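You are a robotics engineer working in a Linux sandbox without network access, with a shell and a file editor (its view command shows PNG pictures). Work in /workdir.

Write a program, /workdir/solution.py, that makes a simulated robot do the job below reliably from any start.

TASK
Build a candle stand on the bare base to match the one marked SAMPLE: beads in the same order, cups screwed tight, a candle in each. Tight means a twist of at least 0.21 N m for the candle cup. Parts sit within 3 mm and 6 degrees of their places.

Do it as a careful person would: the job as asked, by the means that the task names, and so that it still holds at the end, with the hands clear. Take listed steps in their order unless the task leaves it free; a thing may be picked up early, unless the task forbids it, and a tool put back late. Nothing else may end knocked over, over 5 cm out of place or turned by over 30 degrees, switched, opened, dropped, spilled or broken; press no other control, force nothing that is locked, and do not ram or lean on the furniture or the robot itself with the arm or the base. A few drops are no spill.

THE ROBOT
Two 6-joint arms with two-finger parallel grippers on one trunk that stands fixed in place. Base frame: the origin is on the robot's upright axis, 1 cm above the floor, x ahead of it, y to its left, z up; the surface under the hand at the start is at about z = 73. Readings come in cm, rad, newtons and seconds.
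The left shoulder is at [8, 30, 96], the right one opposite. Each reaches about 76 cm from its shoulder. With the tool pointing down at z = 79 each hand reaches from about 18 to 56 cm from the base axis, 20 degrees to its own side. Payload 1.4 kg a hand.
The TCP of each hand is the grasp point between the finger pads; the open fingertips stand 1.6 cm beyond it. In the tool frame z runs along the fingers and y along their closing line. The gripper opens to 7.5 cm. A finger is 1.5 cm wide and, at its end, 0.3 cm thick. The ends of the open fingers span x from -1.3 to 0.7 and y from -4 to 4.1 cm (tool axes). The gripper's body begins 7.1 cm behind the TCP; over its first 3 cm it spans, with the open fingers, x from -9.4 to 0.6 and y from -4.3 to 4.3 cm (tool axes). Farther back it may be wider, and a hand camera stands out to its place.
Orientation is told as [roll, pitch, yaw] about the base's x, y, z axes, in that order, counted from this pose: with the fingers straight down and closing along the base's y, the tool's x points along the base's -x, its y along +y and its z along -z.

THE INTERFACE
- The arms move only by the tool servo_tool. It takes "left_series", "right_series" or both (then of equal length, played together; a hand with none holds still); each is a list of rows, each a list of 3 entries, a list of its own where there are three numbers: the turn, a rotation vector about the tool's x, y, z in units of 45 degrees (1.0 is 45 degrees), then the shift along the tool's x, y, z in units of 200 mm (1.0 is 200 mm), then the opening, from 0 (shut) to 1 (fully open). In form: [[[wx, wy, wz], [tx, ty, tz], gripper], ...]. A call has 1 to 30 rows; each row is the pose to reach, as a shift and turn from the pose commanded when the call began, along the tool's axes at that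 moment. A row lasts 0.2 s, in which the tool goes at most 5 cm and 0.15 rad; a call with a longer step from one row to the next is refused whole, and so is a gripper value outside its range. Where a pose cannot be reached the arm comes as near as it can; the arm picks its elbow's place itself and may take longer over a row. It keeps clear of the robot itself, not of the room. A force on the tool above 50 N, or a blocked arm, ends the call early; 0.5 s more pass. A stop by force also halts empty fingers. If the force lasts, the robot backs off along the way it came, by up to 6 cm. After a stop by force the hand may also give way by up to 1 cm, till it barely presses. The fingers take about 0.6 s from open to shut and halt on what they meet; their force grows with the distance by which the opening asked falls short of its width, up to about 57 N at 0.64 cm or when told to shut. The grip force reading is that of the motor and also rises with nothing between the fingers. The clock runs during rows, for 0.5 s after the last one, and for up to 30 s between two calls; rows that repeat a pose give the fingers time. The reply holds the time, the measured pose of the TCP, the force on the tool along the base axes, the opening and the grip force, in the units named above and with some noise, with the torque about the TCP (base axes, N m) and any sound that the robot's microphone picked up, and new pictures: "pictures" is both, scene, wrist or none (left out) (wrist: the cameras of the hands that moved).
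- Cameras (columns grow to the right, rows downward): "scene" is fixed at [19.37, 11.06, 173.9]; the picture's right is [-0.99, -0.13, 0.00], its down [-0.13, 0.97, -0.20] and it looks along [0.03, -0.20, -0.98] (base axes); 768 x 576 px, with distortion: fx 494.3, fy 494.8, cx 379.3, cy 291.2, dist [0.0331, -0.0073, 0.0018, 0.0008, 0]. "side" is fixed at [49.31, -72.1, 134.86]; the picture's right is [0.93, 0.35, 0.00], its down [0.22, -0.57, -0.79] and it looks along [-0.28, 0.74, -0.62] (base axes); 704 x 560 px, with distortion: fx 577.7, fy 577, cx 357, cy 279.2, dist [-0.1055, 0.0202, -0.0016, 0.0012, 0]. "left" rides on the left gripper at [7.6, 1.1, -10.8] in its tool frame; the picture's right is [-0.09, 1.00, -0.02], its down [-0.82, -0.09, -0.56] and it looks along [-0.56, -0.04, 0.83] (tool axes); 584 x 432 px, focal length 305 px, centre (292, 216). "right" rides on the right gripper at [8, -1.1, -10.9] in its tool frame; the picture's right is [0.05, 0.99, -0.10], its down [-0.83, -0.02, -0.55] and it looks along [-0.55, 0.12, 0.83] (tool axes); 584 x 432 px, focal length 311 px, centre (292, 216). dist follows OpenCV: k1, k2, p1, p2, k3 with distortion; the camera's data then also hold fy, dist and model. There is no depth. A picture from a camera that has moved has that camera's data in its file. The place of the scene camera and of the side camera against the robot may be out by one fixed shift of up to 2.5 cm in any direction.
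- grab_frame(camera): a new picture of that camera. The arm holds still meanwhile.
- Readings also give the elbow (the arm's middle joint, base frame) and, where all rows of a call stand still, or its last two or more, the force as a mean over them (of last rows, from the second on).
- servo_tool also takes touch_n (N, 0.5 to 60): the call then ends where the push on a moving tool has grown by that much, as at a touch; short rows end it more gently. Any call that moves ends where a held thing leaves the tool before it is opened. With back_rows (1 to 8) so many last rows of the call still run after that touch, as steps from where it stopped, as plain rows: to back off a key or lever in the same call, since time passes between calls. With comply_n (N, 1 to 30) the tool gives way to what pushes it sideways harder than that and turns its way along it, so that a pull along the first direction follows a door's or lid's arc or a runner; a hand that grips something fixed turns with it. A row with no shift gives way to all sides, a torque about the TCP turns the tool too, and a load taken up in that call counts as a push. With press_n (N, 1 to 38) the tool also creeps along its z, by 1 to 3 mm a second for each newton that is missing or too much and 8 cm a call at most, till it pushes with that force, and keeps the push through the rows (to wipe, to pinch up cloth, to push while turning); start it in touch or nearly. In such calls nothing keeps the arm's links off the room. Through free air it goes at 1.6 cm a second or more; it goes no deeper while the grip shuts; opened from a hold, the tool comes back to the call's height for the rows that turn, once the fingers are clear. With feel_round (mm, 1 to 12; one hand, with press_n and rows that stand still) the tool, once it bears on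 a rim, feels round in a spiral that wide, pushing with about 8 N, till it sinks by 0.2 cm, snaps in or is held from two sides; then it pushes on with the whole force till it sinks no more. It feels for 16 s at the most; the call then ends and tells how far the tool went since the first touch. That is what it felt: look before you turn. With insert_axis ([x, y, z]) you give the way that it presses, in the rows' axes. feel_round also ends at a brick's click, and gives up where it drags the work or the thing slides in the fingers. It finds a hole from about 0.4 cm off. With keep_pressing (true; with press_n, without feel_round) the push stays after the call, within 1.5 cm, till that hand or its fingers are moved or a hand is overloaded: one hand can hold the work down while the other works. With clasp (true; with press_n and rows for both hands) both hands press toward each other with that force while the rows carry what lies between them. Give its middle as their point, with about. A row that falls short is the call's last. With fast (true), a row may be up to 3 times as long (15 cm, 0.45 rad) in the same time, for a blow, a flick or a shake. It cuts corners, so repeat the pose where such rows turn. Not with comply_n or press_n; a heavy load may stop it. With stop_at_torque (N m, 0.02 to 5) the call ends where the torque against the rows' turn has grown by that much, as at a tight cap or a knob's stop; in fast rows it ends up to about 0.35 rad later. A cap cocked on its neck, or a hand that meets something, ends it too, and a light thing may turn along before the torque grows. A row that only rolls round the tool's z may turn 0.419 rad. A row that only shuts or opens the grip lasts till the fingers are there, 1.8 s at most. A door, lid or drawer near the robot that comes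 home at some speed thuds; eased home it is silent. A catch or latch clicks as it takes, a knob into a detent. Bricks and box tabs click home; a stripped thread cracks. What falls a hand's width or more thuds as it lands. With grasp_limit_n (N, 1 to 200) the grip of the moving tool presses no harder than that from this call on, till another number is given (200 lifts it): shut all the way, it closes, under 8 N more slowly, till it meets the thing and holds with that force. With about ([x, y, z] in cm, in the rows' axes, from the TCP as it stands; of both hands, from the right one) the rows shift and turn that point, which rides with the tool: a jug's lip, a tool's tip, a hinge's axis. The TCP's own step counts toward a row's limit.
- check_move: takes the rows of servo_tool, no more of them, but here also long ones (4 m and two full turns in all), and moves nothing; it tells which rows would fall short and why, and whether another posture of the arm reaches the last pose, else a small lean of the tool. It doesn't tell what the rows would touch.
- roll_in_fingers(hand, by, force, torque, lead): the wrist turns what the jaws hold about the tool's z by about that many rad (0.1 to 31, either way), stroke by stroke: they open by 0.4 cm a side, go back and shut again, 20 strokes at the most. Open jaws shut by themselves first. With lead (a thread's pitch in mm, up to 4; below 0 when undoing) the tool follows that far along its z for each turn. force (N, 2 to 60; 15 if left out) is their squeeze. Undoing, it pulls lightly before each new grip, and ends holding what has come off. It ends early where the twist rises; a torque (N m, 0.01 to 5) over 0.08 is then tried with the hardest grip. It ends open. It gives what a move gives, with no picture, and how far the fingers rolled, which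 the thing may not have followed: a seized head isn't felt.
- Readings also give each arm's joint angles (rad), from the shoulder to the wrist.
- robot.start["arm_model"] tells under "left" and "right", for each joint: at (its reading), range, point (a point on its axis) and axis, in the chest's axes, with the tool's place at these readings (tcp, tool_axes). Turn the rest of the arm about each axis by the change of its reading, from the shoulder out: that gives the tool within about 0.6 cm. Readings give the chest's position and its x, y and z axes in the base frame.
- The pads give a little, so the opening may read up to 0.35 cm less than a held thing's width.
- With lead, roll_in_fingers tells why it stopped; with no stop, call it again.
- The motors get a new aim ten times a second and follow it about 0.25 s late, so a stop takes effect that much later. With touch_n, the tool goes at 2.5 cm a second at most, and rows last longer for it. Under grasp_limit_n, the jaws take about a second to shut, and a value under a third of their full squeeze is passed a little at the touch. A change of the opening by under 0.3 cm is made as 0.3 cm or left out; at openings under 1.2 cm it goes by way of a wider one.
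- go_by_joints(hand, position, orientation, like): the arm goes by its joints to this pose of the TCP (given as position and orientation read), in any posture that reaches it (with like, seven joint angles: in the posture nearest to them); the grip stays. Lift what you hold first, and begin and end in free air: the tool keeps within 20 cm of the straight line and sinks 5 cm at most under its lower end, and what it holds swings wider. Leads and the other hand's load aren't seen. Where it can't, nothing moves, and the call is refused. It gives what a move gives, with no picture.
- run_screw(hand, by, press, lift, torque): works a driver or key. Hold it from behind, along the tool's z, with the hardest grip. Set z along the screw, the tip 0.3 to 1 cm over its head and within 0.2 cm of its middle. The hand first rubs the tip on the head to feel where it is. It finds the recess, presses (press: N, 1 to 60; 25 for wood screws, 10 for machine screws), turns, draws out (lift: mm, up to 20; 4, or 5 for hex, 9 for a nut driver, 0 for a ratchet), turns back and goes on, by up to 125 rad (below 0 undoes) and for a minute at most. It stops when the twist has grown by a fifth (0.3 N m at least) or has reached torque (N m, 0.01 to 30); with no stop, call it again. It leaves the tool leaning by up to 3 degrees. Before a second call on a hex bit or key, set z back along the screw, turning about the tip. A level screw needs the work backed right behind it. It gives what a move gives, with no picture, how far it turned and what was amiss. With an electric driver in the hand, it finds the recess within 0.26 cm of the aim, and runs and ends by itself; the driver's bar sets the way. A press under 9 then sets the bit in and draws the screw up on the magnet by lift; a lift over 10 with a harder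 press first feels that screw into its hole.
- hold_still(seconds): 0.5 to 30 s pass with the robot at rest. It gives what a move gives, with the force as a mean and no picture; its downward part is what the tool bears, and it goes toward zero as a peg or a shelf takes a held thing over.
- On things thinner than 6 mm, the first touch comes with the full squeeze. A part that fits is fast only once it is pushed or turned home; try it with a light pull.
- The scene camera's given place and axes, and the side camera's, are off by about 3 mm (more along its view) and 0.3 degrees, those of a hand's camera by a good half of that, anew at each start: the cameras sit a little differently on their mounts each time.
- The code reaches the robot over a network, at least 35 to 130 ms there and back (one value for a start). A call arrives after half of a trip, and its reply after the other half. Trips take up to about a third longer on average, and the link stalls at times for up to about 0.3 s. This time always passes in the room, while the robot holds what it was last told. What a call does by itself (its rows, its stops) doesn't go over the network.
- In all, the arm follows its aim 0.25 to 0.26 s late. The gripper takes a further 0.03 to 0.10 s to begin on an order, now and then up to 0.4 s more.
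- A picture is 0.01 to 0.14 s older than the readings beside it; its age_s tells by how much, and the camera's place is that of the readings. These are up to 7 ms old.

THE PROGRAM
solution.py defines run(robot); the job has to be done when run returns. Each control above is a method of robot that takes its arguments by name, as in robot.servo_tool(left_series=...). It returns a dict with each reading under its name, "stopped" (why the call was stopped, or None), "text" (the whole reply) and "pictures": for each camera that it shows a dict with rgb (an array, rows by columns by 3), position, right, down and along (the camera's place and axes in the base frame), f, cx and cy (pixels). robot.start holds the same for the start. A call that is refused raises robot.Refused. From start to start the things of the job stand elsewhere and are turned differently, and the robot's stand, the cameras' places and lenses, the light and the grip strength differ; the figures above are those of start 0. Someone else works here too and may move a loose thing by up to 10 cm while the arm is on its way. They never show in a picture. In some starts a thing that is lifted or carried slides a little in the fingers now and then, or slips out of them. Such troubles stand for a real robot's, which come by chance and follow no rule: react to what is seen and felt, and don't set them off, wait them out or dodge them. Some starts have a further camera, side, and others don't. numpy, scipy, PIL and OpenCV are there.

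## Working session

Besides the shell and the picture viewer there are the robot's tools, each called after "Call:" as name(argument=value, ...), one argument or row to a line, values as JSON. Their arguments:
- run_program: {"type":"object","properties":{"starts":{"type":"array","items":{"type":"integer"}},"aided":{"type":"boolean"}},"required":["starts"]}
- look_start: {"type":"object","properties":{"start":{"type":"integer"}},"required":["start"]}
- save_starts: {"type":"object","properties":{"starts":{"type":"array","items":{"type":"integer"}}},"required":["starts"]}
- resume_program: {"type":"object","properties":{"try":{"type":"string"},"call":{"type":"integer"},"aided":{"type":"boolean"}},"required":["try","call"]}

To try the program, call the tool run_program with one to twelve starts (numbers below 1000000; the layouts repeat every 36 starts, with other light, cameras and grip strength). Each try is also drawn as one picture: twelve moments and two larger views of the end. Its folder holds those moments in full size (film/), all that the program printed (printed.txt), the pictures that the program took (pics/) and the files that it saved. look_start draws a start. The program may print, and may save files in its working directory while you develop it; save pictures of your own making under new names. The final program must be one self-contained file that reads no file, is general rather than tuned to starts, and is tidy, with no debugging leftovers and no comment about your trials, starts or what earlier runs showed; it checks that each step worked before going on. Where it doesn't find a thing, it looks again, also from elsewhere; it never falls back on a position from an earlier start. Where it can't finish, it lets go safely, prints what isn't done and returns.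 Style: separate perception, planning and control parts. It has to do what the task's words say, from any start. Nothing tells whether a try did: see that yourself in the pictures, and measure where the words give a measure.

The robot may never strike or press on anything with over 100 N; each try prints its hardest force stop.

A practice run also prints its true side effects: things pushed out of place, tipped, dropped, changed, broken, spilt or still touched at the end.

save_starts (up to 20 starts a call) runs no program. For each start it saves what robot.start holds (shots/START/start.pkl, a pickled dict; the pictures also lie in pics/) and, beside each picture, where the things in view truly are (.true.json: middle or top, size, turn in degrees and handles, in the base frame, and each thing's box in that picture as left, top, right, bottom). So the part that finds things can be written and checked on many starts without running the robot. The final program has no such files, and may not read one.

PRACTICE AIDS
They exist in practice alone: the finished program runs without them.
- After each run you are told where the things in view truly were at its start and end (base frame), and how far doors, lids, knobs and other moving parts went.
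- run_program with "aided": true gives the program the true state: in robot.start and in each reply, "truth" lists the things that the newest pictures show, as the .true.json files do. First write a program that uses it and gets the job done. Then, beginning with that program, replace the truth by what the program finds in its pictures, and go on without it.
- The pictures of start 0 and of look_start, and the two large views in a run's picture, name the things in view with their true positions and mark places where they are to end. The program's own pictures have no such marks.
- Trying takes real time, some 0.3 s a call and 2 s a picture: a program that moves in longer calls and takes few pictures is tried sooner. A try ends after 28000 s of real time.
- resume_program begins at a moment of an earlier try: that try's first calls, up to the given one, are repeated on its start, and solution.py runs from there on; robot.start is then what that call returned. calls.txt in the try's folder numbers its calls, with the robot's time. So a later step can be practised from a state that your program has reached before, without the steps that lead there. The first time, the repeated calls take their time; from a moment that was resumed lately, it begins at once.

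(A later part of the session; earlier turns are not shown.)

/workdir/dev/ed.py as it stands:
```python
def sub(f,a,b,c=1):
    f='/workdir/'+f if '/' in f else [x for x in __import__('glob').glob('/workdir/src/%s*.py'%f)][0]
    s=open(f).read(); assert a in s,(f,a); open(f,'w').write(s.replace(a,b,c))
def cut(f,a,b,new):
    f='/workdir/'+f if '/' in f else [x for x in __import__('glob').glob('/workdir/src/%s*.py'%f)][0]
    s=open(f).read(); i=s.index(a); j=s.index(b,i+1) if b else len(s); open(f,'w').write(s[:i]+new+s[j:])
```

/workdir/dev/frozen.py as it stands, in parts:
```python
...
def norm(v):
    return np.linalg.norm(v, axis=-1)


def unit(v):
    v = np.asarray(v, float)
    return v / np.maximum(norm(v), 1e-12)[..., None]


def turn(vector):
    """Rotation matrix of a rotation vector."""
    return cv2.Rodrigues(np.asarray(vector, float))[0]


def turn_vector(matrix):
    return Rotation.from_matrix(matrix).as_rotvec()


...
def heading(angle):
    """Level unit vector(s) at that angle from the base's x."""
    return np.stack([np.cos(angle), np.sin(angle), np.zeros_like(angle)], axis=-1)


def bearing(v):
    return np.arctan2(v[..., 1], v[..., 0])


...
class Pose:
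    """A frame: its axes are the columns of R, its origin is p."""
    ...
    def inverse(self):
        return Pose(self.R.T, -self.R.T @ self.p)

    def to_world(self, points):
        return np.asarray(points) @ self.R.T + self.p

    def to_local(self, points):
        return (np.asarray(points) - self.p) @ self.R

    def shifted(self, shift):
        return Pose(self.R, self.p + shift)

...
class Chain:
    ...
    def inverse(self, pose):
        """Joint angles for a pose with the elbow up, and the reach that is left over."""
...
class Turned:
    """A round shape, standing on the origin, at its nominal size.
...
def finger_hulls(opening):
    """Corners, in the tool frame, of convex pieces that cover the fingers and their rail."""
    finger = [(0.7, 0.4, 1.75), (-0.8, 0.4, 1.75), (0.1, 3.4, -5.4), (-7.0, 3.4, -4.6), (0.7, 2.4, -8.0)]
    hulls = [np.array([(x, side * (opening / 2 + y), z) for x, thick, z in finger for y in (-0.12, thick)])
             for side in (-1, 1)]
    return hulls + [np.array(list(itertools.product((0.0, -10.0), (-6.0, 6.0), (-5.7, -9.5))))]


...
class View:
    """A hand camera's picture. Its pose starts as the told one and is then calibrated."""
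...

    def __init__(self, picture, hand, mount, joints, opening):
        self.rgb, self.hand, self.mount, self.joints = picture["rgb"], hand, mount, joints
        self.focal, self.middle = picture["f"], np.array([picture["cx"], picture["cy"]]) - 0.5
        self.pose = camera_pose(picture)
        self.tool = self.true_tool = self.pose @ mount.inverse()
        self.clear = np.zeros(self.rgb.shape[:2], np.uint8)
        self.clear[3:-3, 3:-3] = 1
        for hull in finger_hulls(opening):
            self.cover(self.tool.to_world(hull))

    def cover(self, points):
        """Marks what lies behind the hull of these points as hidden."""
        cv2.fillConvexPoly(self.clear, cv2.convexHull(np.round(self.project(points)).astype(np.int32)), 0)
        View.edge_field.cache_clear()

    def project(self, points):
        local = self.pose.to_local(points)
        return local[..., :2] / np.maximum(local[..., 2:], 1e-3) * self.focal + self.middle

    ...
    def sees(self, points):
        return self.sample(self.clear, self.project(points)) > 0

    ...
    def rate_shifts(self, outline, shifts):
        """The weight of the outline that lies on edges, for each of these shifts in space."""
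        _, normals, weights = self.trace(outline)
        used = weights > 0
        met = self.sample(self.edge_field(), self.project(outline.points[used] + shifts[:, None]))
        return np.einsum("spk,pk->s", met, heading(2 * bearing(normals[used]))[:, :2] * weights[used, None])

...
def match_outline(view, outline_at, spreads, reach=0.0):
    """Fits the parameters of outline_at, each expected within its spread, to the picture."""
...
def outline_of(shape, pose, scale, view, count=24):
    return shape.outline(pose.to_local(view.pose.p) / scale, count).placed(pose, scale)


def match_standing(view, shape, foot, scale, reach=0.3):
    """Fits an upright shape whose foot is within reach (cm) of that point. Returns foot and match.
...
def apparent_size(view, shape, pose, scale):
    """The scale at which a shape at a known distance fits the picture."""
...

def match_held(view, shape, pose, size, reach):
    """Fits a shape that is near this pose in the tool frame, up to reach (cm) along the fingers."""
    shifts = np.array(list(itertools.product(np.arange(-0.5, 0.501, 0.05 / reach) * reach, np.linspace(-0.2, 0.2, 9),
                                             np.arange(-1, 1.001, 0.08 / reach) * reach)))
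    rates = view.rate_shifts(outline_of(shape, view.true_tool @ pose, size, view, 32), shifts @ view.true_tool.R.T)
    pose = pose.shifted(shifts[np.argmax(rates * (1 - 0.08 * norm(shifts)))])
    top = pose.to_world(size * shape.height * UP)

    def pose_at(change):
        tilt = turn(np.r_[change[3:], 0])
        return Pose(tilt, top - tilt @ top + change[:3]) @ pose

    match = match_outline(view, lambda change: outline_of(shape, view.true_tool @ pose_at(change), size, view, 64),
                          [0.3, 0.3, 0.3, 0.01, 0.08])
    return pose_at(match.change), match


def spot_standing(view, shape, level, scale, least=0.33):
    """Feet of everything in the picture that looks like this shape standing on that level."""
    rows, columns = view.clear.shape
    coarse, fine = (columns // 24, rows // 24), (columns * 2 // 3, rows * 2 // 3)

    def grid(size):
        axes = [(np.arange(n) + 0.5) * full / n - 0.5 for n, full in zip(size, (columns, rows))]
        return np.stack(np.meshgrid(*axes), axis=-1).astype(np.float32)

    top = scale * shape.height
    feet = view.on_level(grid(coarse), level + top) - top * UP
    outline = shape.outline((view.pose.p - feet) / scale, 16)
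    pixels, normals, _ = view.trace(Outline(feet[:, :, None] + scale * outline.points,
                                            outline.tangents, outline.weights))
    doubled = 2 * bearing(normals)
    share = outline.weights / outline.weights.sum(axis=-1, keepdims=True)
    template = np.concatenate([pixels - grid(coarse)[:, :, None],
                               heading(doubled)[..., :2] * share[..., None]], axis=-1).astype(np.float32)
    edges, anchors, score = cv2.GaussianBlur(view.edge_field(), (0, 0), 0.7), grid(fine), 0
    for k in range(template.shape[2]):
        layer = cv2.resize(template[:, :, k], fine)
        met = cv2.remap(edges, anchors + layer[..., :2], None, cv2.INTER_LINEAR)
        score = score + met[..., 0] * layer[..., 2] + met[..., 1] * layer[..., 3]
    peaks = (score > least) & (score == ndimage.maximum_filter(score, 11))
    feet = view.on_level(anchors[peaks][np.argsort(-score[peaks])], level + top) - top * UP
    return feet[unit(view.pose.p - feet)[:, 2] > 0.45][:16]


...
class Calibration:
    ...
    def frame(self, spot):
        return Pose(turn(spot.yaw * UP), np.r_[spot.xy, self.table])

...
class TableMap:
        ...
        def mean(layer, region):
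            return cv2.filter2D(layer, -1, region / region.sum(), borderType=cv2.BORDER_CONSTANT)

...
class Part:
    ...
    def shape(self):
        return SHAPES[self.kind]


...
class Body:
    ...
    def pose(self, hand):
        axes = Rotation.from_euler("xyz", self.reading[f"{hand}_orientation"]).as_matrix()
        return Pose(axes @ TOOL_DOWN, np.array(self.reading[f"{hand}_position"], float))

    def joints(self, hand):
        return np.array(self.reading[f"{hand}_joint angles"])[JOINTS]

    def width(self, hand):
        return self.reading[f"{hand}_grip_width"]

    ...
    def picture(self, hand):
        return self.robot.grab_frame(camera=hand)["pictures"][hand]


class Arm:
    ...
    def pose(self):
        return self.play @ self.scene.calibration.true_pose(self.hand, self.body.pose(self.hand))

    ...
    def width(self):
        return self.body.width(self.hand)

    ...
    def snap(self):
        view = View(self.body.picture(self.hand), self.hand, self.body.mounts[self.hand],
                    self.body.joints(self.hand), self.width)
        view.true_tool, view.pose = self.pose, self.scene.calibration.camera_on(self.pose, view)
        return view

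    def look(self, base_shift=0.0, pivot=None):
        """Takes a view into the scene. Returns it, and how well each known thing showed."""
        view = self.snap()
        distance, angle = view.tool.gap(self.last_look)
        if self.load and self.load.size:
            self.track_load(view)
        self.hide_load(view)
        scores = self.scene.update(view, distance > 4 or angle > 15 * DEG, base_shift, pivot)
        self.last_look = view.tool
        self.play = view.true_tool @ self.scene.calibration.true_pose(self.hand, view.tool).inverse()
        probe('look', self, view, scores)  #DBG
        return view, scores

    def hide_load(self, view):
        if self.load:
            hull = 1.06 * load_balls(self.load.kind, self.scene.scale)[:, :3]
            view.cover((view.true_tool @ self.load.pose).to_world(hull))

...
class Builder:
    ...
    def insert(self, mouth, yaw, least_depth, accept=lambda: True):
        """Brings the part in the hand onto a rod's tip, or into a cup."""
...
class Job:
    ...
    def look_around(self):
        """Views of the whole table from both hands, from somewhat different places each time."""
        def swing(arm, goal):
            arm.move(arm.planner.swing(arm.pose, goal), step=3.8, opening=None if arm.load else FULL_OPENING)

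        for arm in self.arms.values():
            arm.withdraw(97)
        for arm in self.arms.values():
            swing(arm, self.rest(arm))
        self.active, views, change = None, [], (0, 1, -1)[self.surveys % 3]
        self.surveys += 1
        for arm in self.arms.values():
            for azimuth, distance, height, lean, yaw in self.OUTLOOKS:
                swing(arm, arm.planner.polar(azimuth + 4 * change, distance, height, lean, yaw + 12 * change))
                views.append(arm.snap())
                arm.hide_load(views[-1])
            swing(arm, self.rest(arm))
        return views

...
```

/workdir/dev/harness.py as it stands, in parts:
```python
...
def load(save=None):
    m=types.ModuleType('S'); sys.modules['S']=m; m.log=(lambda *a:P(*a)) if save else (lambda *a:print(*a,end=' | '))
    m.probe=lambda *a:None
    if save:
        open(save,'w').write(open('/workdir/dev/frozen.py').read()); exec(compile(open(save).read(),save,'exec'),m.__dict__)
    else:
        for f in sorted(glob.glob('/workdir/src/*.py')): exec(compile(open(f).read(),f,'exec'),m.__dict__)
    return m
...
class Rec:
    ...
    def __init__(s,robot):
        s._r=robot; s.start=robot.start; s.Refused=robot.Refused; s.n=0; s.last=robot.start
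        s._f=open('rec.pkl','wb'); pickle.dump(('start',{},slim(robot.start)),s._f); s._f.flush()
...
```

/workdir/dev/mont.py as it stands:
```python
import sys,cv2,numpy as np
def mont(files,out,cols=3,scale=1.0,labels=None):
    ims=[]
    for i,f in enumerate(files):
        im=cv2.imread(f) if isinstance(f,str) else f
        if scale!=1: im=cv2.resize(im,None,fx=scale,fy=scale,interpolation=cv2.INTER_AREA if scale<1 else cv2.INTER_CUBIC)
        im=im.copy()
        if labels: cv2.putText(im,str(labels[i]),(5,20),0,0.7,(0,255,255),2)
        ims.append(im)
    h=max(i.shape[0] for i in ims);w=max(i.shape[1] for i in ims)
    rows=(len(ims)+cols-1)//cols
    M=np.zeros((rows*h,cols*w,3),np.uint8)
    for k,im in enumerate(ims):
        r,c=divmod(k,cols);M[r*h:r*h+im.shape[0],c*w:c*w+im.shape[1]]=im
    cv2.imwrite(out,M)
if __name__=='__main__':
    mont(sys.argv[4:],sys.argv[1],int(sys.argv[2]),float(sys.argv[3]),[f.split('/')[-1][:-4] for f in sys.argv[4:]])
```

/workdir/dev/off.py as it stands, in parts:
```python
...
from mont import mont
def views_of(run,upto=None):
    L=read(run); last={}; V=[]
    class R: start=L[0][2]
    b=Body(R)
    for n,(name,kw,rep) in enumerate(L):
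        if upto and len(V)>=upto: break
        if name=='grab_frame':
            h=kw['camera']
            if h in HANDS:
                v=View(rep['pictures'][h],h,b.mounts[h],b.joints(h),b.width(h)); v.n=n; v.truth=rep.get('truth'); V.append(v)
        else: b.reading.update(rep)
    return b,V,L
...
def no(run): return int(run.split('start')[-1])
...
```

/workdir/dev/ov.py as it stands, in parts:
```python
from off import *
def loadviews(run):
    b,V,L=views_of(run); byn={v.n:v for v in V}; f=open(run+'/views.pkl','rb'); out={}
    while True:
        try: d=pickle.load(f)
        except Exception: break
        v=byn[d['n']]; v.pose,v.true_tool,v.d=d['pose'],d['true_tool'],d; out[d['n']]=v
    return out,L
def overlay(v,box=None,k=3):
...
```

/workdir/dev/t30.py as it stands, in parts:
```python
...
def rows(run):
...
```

```bash
cd /workdir && grep -B1 -A1 SLID runs/018_start114/out.txt runs/018_start111/out.txt | grep -v align | cut -c13-110; python3 dev/ov.py z 018_start114:436,438,443,185,187,191 2>&1 | tail -1; grep -n "look #4[34]\|look #1[89]" runs/018_start114/out.txt | cut -c1-40
```

```text
rt114/out.txt-    settle [0.03 0.04 0.05] [ 0.1  -0.13 -0.31  0.19  0.17 -0.02]
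rt114/out.txt:  SLID [-0.5  -0.06  0.41] [ 0.24 -4.54  0.  ] 0.51
rt114/out.txt-   look #191 base 0.54 n 2 play [-0.   -0.08 -0.03] tb 73.50 sc 1.042

rt114/out.txt-    settle [-0.04 -0.04  0.06] [ 0.2  -0.07 -0.29 -0.11  0.2   0.12]
rt114/out.txt:  SLID [ 0.38  0.04 -0.38] [0.05 1.29 0.  ] 0.56
rt114/out.txt-   look #196 base 0.57 n 2 play [ 0.03 -0.03 -0.  ] tb 73.50 sc 1.043

rt114/out.txt-  held [-0.09 -0.04  1.95] 0.50 size 0.989
rt114/out.txt:  SLID [ 0.37  0.06 -0.24] [-0.26  1.35  0.  ] 0.57

rt114/out.txt-SURVEY #612 4 ca0.74 ca0.72 ca0.72 cu0.44 cpcc/mpcmcc/cpcc tb 73.96 sc 1.038
rt114/out.txt:  SLID [ 0.1  -0.05  0.8 ] [ 0.11 -6.31  0.  ] 0.56

rt111/out.txt-    settle [0.   0.05 0.01] [ 0.32 -0.33 -0.11 -0.02  0.17  0.12]
rt111/out.txt:  SLID [ 0.19 -0.02 -0.03] [-0.07  1.17 -0.  ] 0.66
rt111/out.txt-   look #164 base 0.55 n 1 play [0.01 0.01 0.  ] tb 75.09 sc 0.971
KeyError: 436
131:   look #181 base None n 1 play [-0.
133:   look #183 base None n 1 play [-0.
135:   look #186 base None n 0 play [-0.
138:   look #188 base 0.57 n 2 play [ 0.
142:   look #191 base 0.54 n 2 play [-0.
149:   look #196 base 0.57 n 2 play [ 0.
152:   look #198 base 0.58 n 2 play [ 0.
369:   look #432 base 0.60 n 3 play [-0.
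371:   look #435 base None n 0 play [-0.
375:   look #437 base 0.58 n 1 play [0.0
381:   look #443 base 0.60 n 1 play [0.0
384:   look #445 base 0.57 n 1 play [0.0
386:   look #447 base 0.59 n 1 play [0.0
```

```bash
cd /workdir && python3 dev/ov.py z 018_start114:435,437,443,186,188,191 2>&1 | tail -1
```

```text
(no output)
```

View /workdir/view/a.png

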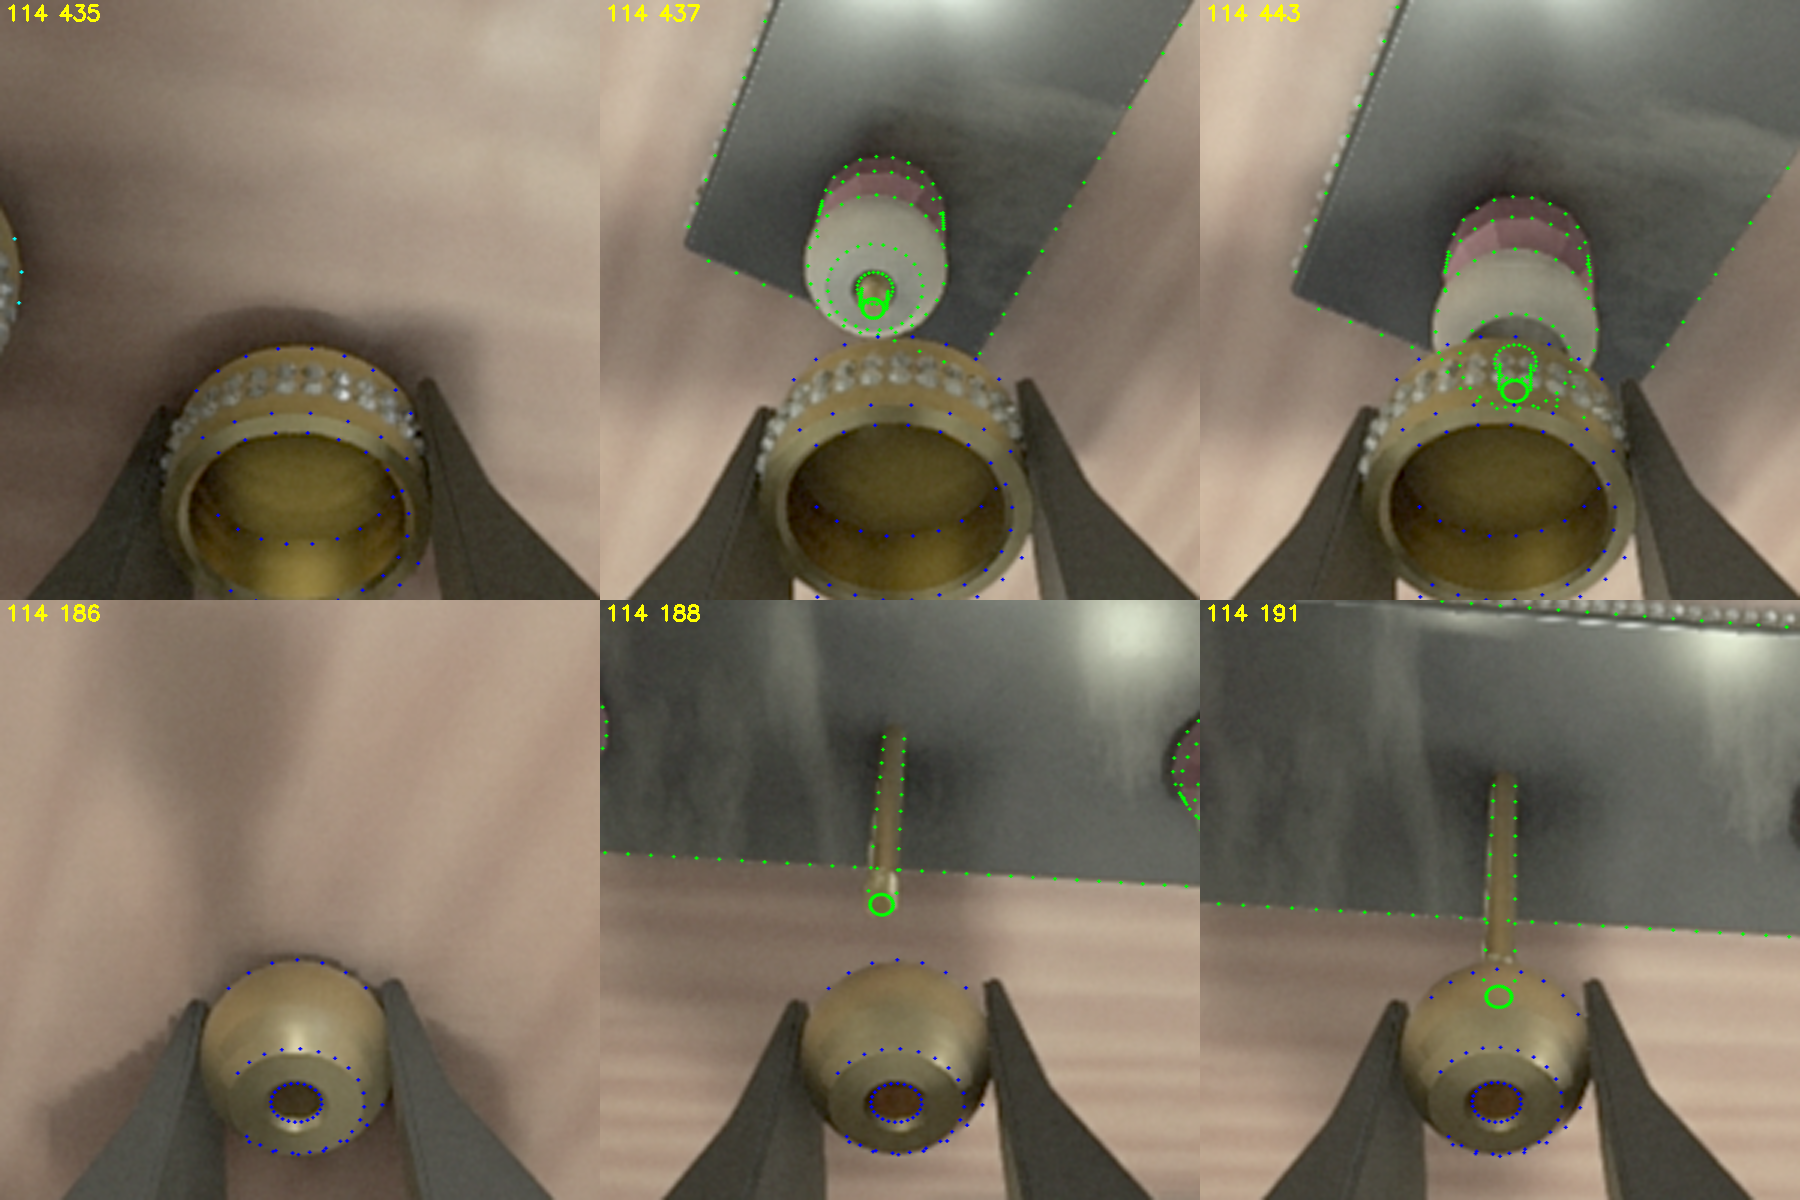

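```bash
cd /workdir && cat > /tmp/e.py <<'EOF'
import sys; sys.path.insert(0,'dev')
from ed import *
sub('c_','def __init__(self, picture, hand, mount, joints, opening):','def __init__(self, picture, hand, mount, joints):')
sub('c_','''        self.clear[3:-3, 3:-3] = 1
        for hull in finger_hulls(opening):
            self.cover(self.tool.to_world(hull))
''','''        self.clear[3:-3, 3:-3] = 1

    def cover_fingers(self, opening):
        for hull in finger_hulls(opening):
            self.cover((self.pose @ self.mount.inverse()).to_world(hull))
''')
cut('c_','def match_held(','def spot_standing','''def match_held(view, shape, pose, size, freely):
    """Fits a shape that had this pose in the tool frame. Returns its pose there now, and the match.

    It may have slid downward; freely, also across the pads and round their closing line.
    """
    down = view.true_tool.R.T @ -UP
    axes = np.array([unit(down * [1, 0, 1]), unit(np.cross([0, 1, 0], down)), [0, 1, 0]])
    pivot = pose.to_world(pose.to_local([0, 0, 0.7]) * UP)

    def pose_at(change):
        tilt = turn([0, change[3], 0])
        return Pose(tilt, pivot - tilt @ pivot + change[:3] @ axes) @ pose

    def outline_at(change, count=64):
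        return outline_of(shape, view.true_tool @ pose_at(change), size, view, count)

    wide = (np.linspace(-0.6, 0.6, 21), np.linspace(-0.12, 0.12, 5), np.linspace(-0.7, 0.7, 15))
    across, between, tilts = wide if freely else ([0.0], [0.0], [0.0])
    shifts = np.array(list(itertools.product(np.arange(-0.8, 1.3, 0.08), across, between)))
    rates = [view.rate_shifts(outline_at(np.r_[0, 0, 0, tilt], 32), shifts @ axes @ view.true_tool.R.T)
             * (1 - 0.08 * norm(shifts) - 0.1 * abs(tilt)) for tilt in tilts]
    k, n = np.unravel_index(np.argmax(rates), np.shape(rates))
    rough = np.r_[shifts[n], tilts[k]]
    match = match_outline(view, lambda change: outline_at(rough + change),
                          [0.3, 0.3, 0.1, 0.08] if freely else [0.3, 0.002, 0.002, 0.001])
    return pose_at(rough + match.change), match


''')
sub('g_','''        view = View(self.body.picture(self.hand), self.hand, self.body.mounts[self.hand],
                    self.body.joints(self.hand), self.width)''','''        view = View(self.body.picture(self.hand), self.hand, self.body.mounts[self.hand], self.body.joints(self.hand))''')
sub('g_','''    def hide_load(self, view):
''','''    def hide_hand(self, view):
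        view.cover_fingers(self.width)
''')
sub('g_','self.hide_load(view)','self.hide_hand(view)')
sub('h_','arm.hide_load(','arm.hide_hand(')
sub('dev/off.py',"v=View(rep['pictures'][h],h,b.mounts[h],b.joints(h),b.width(h));","v=View(rep['pictures'][h],h,b.mounts[h],b.joints(h)); v.width=b.width(h); cover and v.cover_fingers(v.width);")
sub('dev/off.py',"def views_of(run,upto=None):","def views_of(run,upto=None,cover=True):")
sub('dev/ov.py',"def loadviews(run):\n    b,V,L=views_of(run);","def loadviews(run,cover=True):\n    b,V,L=views_of(run,None,cover);")
EOF
python3 /tmp/e.py; cat > dev/t31.py <<'EOF'
"""in-hand tracking, always from the pose at the pick"""
from ov import *
R=[]
for run in sorted(glob.glob('runs/'+sys.argv[1])):
    V,L=loadviews(run,False)
    for n,v in V.items():
        d=v.d; ld=d['load']
        if not ld or ld.kind=='base': continue
        sh=SHAPES[ld.kind]
        T=[t for t in v.truth or [] if {'candle':'wax'}.get(ld.kind,ld.kind) in t['name'] and norm(v.tool.p-t['centre'])<4.5]
        tr=np.r_[v.true_tool.to_local(T[0]['centre']),T[0]['tilt']] if T else np.full(4,np.nan)
        if d['fn'][-1]=='pick':
            foot,m=match_standing(v,sh,(v.true_tool@ld.pose).p,d['scale'],.4); st=Pose(np.eye(3),foot)
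            p0=v.true_tool.inverse()@st; size=apparent_size(v,sh,st,d['scale']); t0=tr; n0=n
        a,ma=match_held(v,sh,p0,size,False); b,mb=match_held(v,sh,p0,size,True)
        R.append(dict(run=no(run),n=n,n0=n0,kind=ld.kind,a=a.p-p0.p,sa=ma.score,b=b.p-p0.p,sb=mb.score,tb=turn_vector(b.R@p0.R.T)[1]/DEG,true=tr-t0,fn=d['fn'][-2:],lean=np.arccos(-p0.R[2,2])/DEG,dp=p0.p-ld.pose.p,size=size/d['scale']))
    del V,L
pickle.dump(R,open('/tmp/t31.pkl','wb'))
EOF
time python3 dev/t31.py '018*' ; cat > dev/t32.py <<'EOF'
from off import *
R=pickle.load(open('/tmp/t31.pkl','rb'))
for k in SHAPES:
    r=[x for x in R if x['kind']==k and x['n']==x['n0']]
    print(k,'pick: dp',np.mean([x['dp'] for x in r],0),np.std([x['dp'] for x in r],0),'size',np.percentile([x['size'] for x in r],[2,50,98]),'a',np.percentile([norm(x['a']) for x in r],[50,98]))
    r=[x for x in R if x['kind']==k and x['n']!=x['n0']]
    print('   n',len(r),'az',np.percentile([x['a'][2] for x in r],[0,5,50,95,100]),'sa',np.percentile([x['sa'] for x in r],[0,5,50]),'sb-sa',np.percentile([x['sb']-x['sa'] for x in r],[50,90,98]))
seen=set()
for x in R:
    if (norm(x['a'])>.2 or x['sb']-x['sa']>.1 or x['true'][3]>5) and (x['run'],x['n0'],round(x['a'][2]*2),x['true'][3]//10) not in seen:
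        seen.add((x['run'],x['n0'],round(x['a'][2]*2),x['true'][3]//10)); print(x['run'],x['n'],x['kind'],'l%.0f'%x['lean'],'a %.2f %.2f'%(x['a'][2],x['sa']),'b',x['b'],'%.0f %.2f'%(x['tb'],x['sb']),'T',x['true'].round(1))
EOF
python3 dev/t32.py | head -70
```

```text
crystal pick: dp [-0. -0.  0.] [0.   0.01 0.  ] size [0.98 0.99 1.01] a [0.01 0.01]
   n 149 az [-0.21 -0.04 -0.    0.13  0.22] sa [0.43 0.49 0.57] sb-sa [0.01 0.03 0.07]
pearl pick: dp [-0.  0.  0.] [0.   0.01 0.  ] size [0.98 0.99 1.  ] a [0.01 0.03]
   n 145 az [-0.16 -0.03  0.    0.03  0.47] sa [0.51 0.53 0.61] sb-sa [0.01 0.04 0.06]
metal pick: dp [-0.  0.  0.] [0.   0.01 0.  ] size [0.98 0.99 1.  ] a [0.01 0.05]
   n 98 az [-0.08 -0.05 -0.01  0.08  0.16] sa [0.39 0.47 0.54] sb-sa [0.01 0.05 0.09]
cup pick: dp [-0.    0.01  0.  ] [0.01 0.02 0.  ] size [0.97 1.   1.02] a [0.   0.05]
   n 196 az [-0.11 -0.05  0.02  0.29  1.2 ] sa [0.03 0.29 0.43] sb-sa [0.04 0.16 0.21]
candle pick: dp [-0.02  0.    0.01] [0.12 0.01 0.06] size [0.96 0.98 1.  ] a [0.09 0.32]
   n 175 az [-1.   -0.43 -0.12  0.43  0.92] sa [0.09 0.17 0.59] sb-sa [0.05 0.21 0.45]
109 135 pearl l0 a 0.44 0.58 b [-0.05 -0.01  0.41] -3 0.64 T [-0.3  1.   0.5  3. ]
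109 742 candle l35 a -0.12 0.43 b [-0.15 -0.03 -0.12] -2 0.59 T [ 0.2 -0.2 -0.1  0. ]
111 102 crystal l0 a -0.20 0.60 b [-0.01 -0.01 -0.17] 0 0.61 T [-0.3  0.8  0.2  1. ]
111 172 crystal l0 a 0.22 0.55 b [ 0.17 -0.02  0.03] 1 0.59 T [-0.   0.2  0.1  1. ]
111 190 pearl l0 a -0.08 0.67 b [ 0.01 -0.01 -0.07] 0 0.68 T [ 0.  -0.3  0.3  7. ]
111 859 candle l0 a -0.23 0.53 b [ 0.11  0.02 -0.21] 1 0.57 T [-0.1  0.2  0.2  1. ]
114 218 pearl l49 a 0.04 0.53 b [0.03 0.07 0.06] 2 0.68 T [ 0.8 -0.1 -0.8  1. ]
114 437 cup l0 a 0.20 0.38 b [ 0.36  0.06 -0.25] 1 0.50 T [ 1.4 -0.1  0.1  0. ]
114 464 cup l0 a 0.06 0.35 b [ 0.33  0.07 -0.27] 2 0.52 T [ 1.3 -0.2  0.  -1. ]
114 487 cup l0 a 0.27 0.36 b [ 0.48  0.06 -0.32] 2 0.52 T [ 1.4 -0.2  0.  -1. ]
114 498 cup l0 a 0.33 0.39 b [ 0.45  0.07 -0.23] 1 0.52 T [ 1.6 -0.2  0.1  0. ]
114 614 cup l0 a 1.20 0.25 b [0.38 0.01 0.66] -6 0.52 T [0.3 0.8 1.2 7. ]
77 981 cup l0 a 0.59 0.03 b [-0.27 -0.11 -0.89] 16 0.07 T [nan nan nan nan]
81 762 candle l0 a -0.21 0.65 b [-0.08 -0.02 -0.21] -1 0.73 T [0. 0. 0. 0.]
81 790 candle l0 a -0.21 0.50 b [ 0.25  0.   -0.33] 1 0.55 T [ 0.2 -0.1 -0.   0. ]
81 800 candle l0 a -0.25 0.62 b [-0.07 -0.   -0.26] -1 0.65 T [ 0.3 -0.1 -0.1  2. ]
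84 722 candle l0 a -0.33 0.46 b [-0.06  0.02 -0.24] 0 0.47 T [0. 0. 0. 0.]
84 761 candle l28 a -0.28 0.31 b [-0.32  0.01 -0.17] -1 0.34 T [0. 0. 0. 0.]
85 310 metal l50 a -0.04 0.69 b [-0.03 -0.02 -0.06] 2 0.79 T [0. 0. 0. 0.]
85 746 candle l0 a -0.12 0.54 b [-0.   -0.03 -0.14] -0 0.67 T [-0.1 -0.5  0.1  1. ]
86 510 cup l0 a 0.03 0.29 b [-0.03  0.06  0.15] 2 0.39 T [0.  0.4 0.1 0. ]
86 625 cup l0 a 0.05 0.27 b [-0.61  0.    0.64] -2 0.37 T [0.2 0.2 0.2 0. ]
86 740 candle l0 a 0.31 0.52 b [-0.04 -0.    0.24] -1 0.60 T [0.1 0.  0.4 1. ]
86 756 candle l0 a 0.91 0.50 b [0.08 0.01 0.69] -1 0.69 T [ 0.1 -0.2  0.9  0. ]
93 393 cup l0 a -0.00 0.45 b [-0.07  0.01  0.16] 1 0.56 T [-0.5  0.1  0.   0. ]
93 521 cup l0 a 0.14 0.42 b [0.06 0.01 0.16] 2 0.53 T [-0.2  0.4  0.2  1. ]
93 745 candle l0 a -0.20 0.60 b [ 0.02  0.01 -0.26] -0 0.62 T [-0.   0.3  0.1  1. ]
93 786 candle l0 a -0.26 0.45 b [-0.02  0.04 -0.36] -2 0.57 T [-0.1  0.3 -0.2  3. ]
93 793 candle l0 a 0.42 0.33 b [-0.12  0.05 -0.57] -7 0.64 T [-0.2  0.3 -0.3 10. ]
93 818 candle l0 a -1.00 0.16 b [ 2.01  0.01 -1.51] 41 0.39 T [-0.4  0.2 -1.  30. ]
93 825 candle l0 a -0.42 0.17 b [ 1.95 -0.   -1.45] 41 0.38 T [-0.4  0.2 -0.9 33. ]
93 846 candle l0 a -0.67 0.15 b [ 2.03  0.02 -1.75] 41 0.52 T [-0.4  0.3 -0.8 40. ]
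93 867 candle l0 a -0.19 0.15 b [ 1.5   0.03 -1.49] 27 0.51 T [ 0.1  0.3 -0.8 28. ]
93 935 candle l0 a -0.56 0.09 b [ 1.48  0.07 -1.45] 27 0.54 T [-0.2  0.2 -0.7 21. ]
real	3m34.213s
user	3m39.358s
sys	0m3.678s
```

```bash
cd /workdir && cat > dev/t33.py <<'EOF'
from t30 import *
R=pickle.load(open('/tmp/t31.pkl','rb')); dp={(x['run'],x['n0']):x['dp'] for x in R}
E=[]
for run in sorted(glob.glob('runs/018*')):
    for o in rows(run):
        if o['kind']=='candle': E.append([no(run),o['n0'],o['looks'][1][1][0],dp[no(run),o['n0']][0]])
E=np.array(E); print(E[abs(E[:,3])>.04]); print(E[:,2].mean(),E[:,2].std(),(E[:,2]+E[:,3]).mean(),(E[:,2]+E[:,3]).std())
print([(k,v) for k,v in dp.items() if norm(v)>.1])
EOF
python3 dev/t33.py
```

```text
[[ 81.   780.     0.15  -0.33]
 [ 86.   754.     0.2   -0.11]
 [ 93.   743.     0.16  -2.18]]
0.09331642763795363 0.07609816351665133 0.003038029522864615 0.3843423419268598
[((109, 133), array([ 0.06,  0.01, -0.44])), ((111, 158), array([-0.19,  0.  ,  0.03])), ((114, 186), array([ 0.12,  0.02, -0.03])), ((114, 435), array([-0.47, -0.01, -0.56])), ((79, 678), array([-0.09,  0.12,  0.  ])), ((81, 780), array([-0.33, -0.01,  0.39])), ((84, 761), array([-0.19,  0.13,  0.46])), ((86, 754), array([-0.11, -0.  , -0.61])), ((93, 486), array([-0.09, -0.03, -0.11])), ((93, 743), array([-2.18,  0.37,  1.3 ]))]
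```

```bash
cd /workdir && python3 - <<'EOF'
import pickle,numpy as np
R=pickle.load(open('/tmp/t31.pkl','rb'))
for x in R:
    if x['n']==x['n0'] and np.linalg.norm(x['dp'])>.05: print(x['run'],x['n'],x['kind'],x['dp'].round(2),'lean %.0f sa %.2f sb %.2f'%(x['lean'],x['sa'],x['sb']),x['b'].round(2))
EOF
python3 dev/ov.py z 018_start93:743,745,786 018_start86:754,756 018_start81:762 | tail -1
```

```text
114 216 pearl [ 0.   -0.05  0.  ] lean 49 sa 0.65 sb 0.73 [-0.07  0.02  0.04]
79 678 cup [-0.09  0.12  0.  ] lean 0 sa 0.39 sb 0.41 [ 0.11  0.   -0.03]
84 761 candle [-0.78 -0.05  0.41] lean 28 sa 0.31 sb 0.34 [-0.32  0.01 -0.17]
86 600 cup [0.   0.06 0.  ] lean 57 sa 0.74 sb 0.62 [-0.2   0.07  0.01]
```

View /workdir/view/a.png

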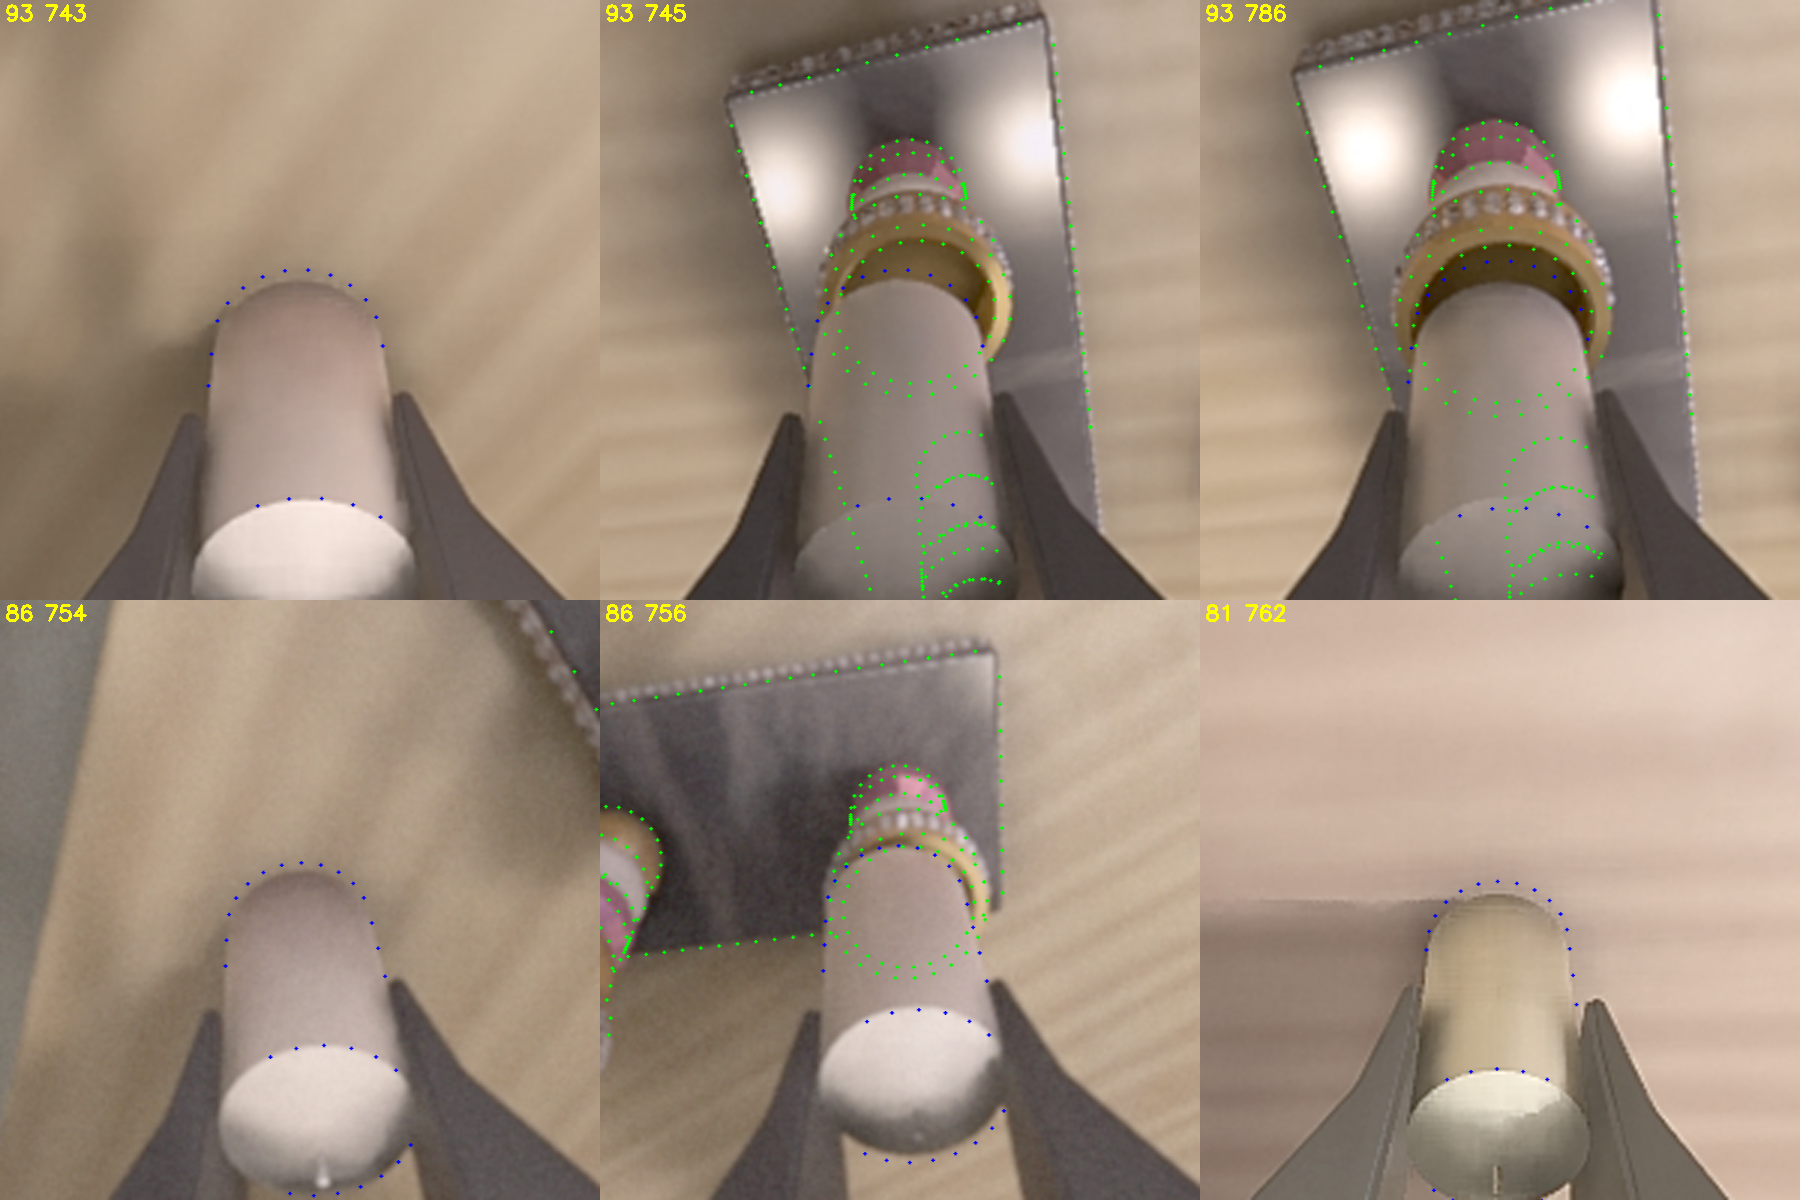

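```bash
cd /workdir && grep -h -A8 "FETCH candle" runs/018_start109/out.txt runs/018_start84/out.txt runs/018_start81/out.txt| grep "FETCH\|look" | cut -c1-70; cat > /tmp/v.py <<'EOF'
import sys; sys.path.insert(0,'/workdir/dev')
from ov import *
ims=[];lab=[]
for r,ns in (('018_start109',(-0,)),('018_start84',(0,)),('018_start81',(0,))):
    V,L=loadviews('runs/'+r,False); best=[]
    for n,v in V.items():
        for p in v.d['parts']:
            c=np.r_[p.spot.xy,v.d['table']+3]; s=v.pose.p-c
            if p.kind=='candle' and p.score>.5 and v.sees(c+4*UP) and v.sees(c-3*UP) and unit(s)[2]<.35: best.append((norm(s),n,c,p))
    if not best: continue
    _,n,c,p=min(best,key=lambda x:x[0]); v=V[n]; q=v.project(c).astype(int)
    ims.append(overlay(v,(np.clip(q[0]-75,0,434),np.clip(q[1]-85,0,262),150,170),4)); lab.append(r+' %d'%n)
    print([t for t in v.truth if 'wax' in t['name']][0],v.d['scale'])
mont(ims,'view/a.png',3,1,lab)
EOF
python3 /tmp/v.py
```

```text
FETCH candle right [63.41 -7.84] [42.8  3.8 74. ] lean 35
   look #732 base None n 1 play [ 0.01 -0.03  0.  ] tb 74.15 sc 0.967
   look #734 base None n 1 play [-0.05  0.13  0.  ] tb 74.16 sc 0.967
   look #737 base None n 1 play [-0.04  0.12  0.  ] tb 74.15 sc 0.967
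FETCH candle right [ 41.41 -17.25] [33.2 -5.8 74.2] lean 0
   look #716 base None n 1 play [ 0.02 -0.03  0.  ] tb 74.20 sc 0.999
   look #719 base None n 1 play [-0.02  0.02  0.01] tb 74.18 sc 1.000
   look #722 base None n 0 play [-0.03  0.   -0.  ] tb 74.18 sc 1.000
FETCH candle right [ 64.86 -19.05] [39.2  -1.   74.15] lean 28
   look #755 base None n 1 play [ 0.02  0.01 -0.  ] tb 74.12 sc 1.000
   look #758 base None n 1 play [0.04 0.02 0.05] tb 74.11 sc 1.000 can
   look #761 base None n 0 play [0.09 0.09 0.02] tb 74.11 sc 1.000
FETCH candle right [ 50.64 -10.03] [39.2  -1.   74.46] lean 0
   look #752 base None n 1 play [-0.19  0.36 -0.01] tb 74.15 sc 0.965
   look #755 base None n 1 play [-0.23  0.47 -0.04] tb 74.23 sc 0.965
FETCH candle right [ 62.33 -17.34] [39.2  -1.   74.95] lean 28
   look #843 base None n 1 play [ 0.03 -0.09  0.01] tb 74.88 sc 0.957
   look #846 base None n 1 play [-0.01  0.11  0.03] tb 74.81 sc 0.957
   look #848 base None n 1 play [-0.01  0.09  0.01] tb 74.79 sc 0.958
{'name': 'wax candle', 'centre': [41.0, 1.3, 77.1], 'size': [2.8, 2.8, 6.3], 'yaw': -136.0, 'tilt': 0, 'foot_top_z': [73.9, 80.2]} 0.9661797005638654
{'name': 'wax candle', 'centre': [42.6, -16.3, 76.9], 'size': [2.9, 2.9, 6.5], 'yaw': -91.0, 'tilt': 0, 'foot_top_z': [73.6, 80.2]} 1.0020196051436336
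```

View /workdir/view/a.png

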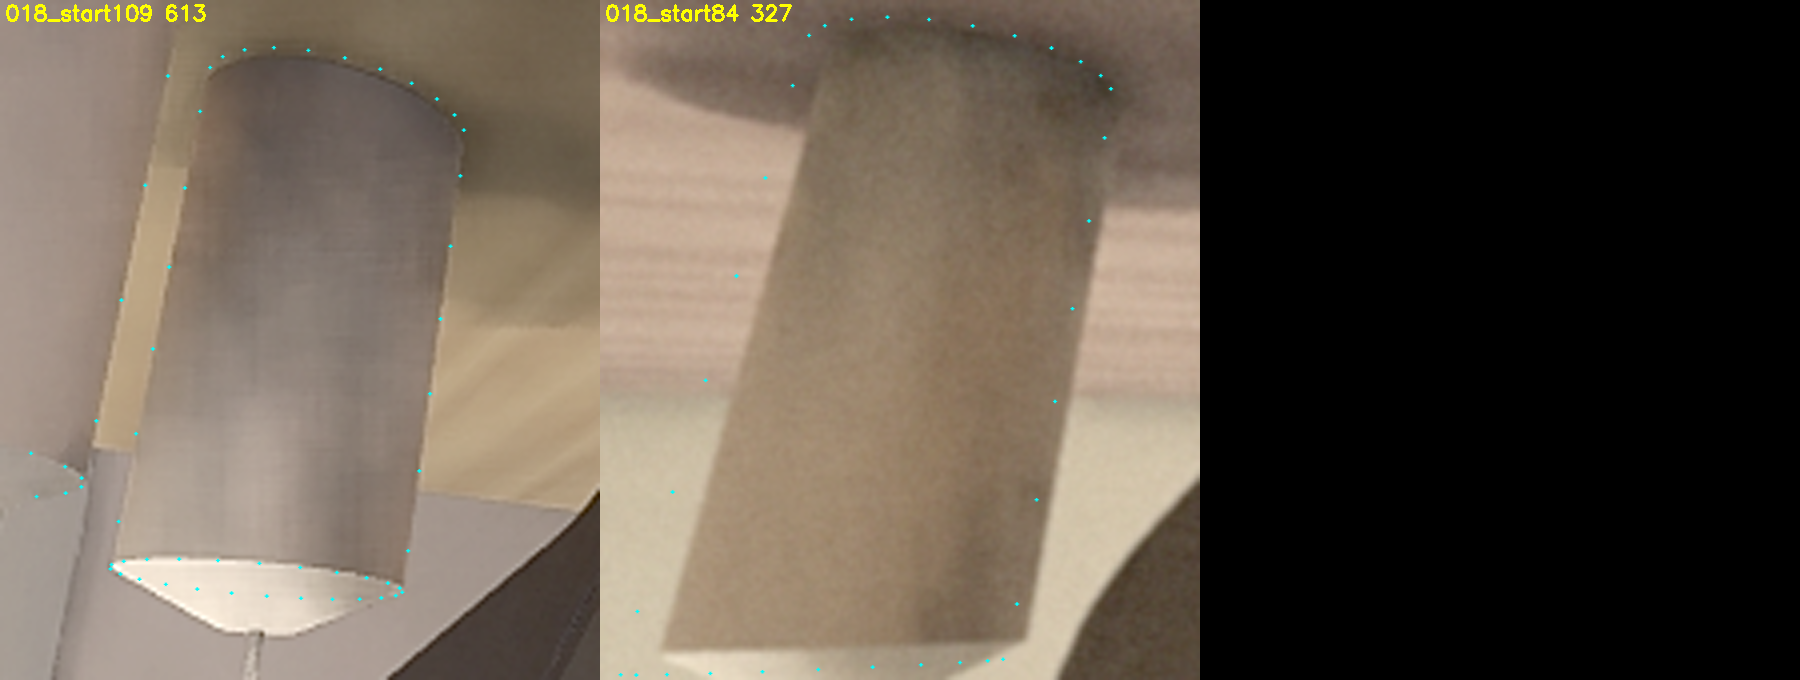

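```bash
cd /workdir && cat > /tmp/v.py <<'EOF'
import sys; sys.path.insert(0,'/workdir/dev')
from ov import *
def shp(R,H,Rf): return Turned(R,H,wall=(R,0,H,.8),rings=((R,H,1.2,(0,)),(Rf,0,1.2,(0,-90))))
A=[];B=[]
for r in sorted(glob.glob('runs/018*')):
    V,L=loadviews(r,False)
    for n,v in V.items():
        d=v.d
        for p in d['parts']:
            f=np.r_[p.spot.xy,d['table']]; s=v.pose.p-f-3*UP
            if p.kind=='candle' and p.score>.5 and v.sees(f+7*UP) and v.sees(f) and unit(s)[2]<.5 and norm(s)<17:
                side=heading(bearing(s)+np.pi/2)
                m=match_outline(v,lambda c:outline_of(shp(1.42+c[2],5.92+c[3],1.42+c[2]),Pose(np.eye(3),f+c[0]*side+c[1]*UP),d['scale'],v,64),[.3,.3,.05,.2],5)
                if m.score>.55: A.append(m.change)
        if d['load'] and d['load'].kind=='candle' and ('insert' in d['fn'] or d['fn'][-1]=='pick') and d['load'].pose.R[2,2]<-.99:
            P0=v.true_tool@d['load'].pose
            m=match_outline(v,lambda c:outline_of(shp(1.42+c[2],5.92,1.36+c[3]),P0.shifted(v.true_tool.R@[c[0],c[1],0]),d['scale'],v,64),[.3,.3,.05,.1],3)
            if m.score>.6: B.append(m.change)
print(len(A),np.percentile(A,[25,50,75],axis=0)+[0,0,1.42,5.92]); print(len(B),np.percentile(B,[25,50,75],axis=0)+[0,0,1.42,1.36])
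EOF
python3 /tmp/v.py
```

```text
9 [[-0.16 -0.17  1.41  5.87]
 [-0.    0.09  1.43  5.88]
 [ 0.    0.11  1.43  6.03]]
116 [[-0.08 -0.01  1.42  1.38]
 [-0.06 -0.    1.43  1.4 ]
 [-0.02  0.01  1.45  1.42]]
```

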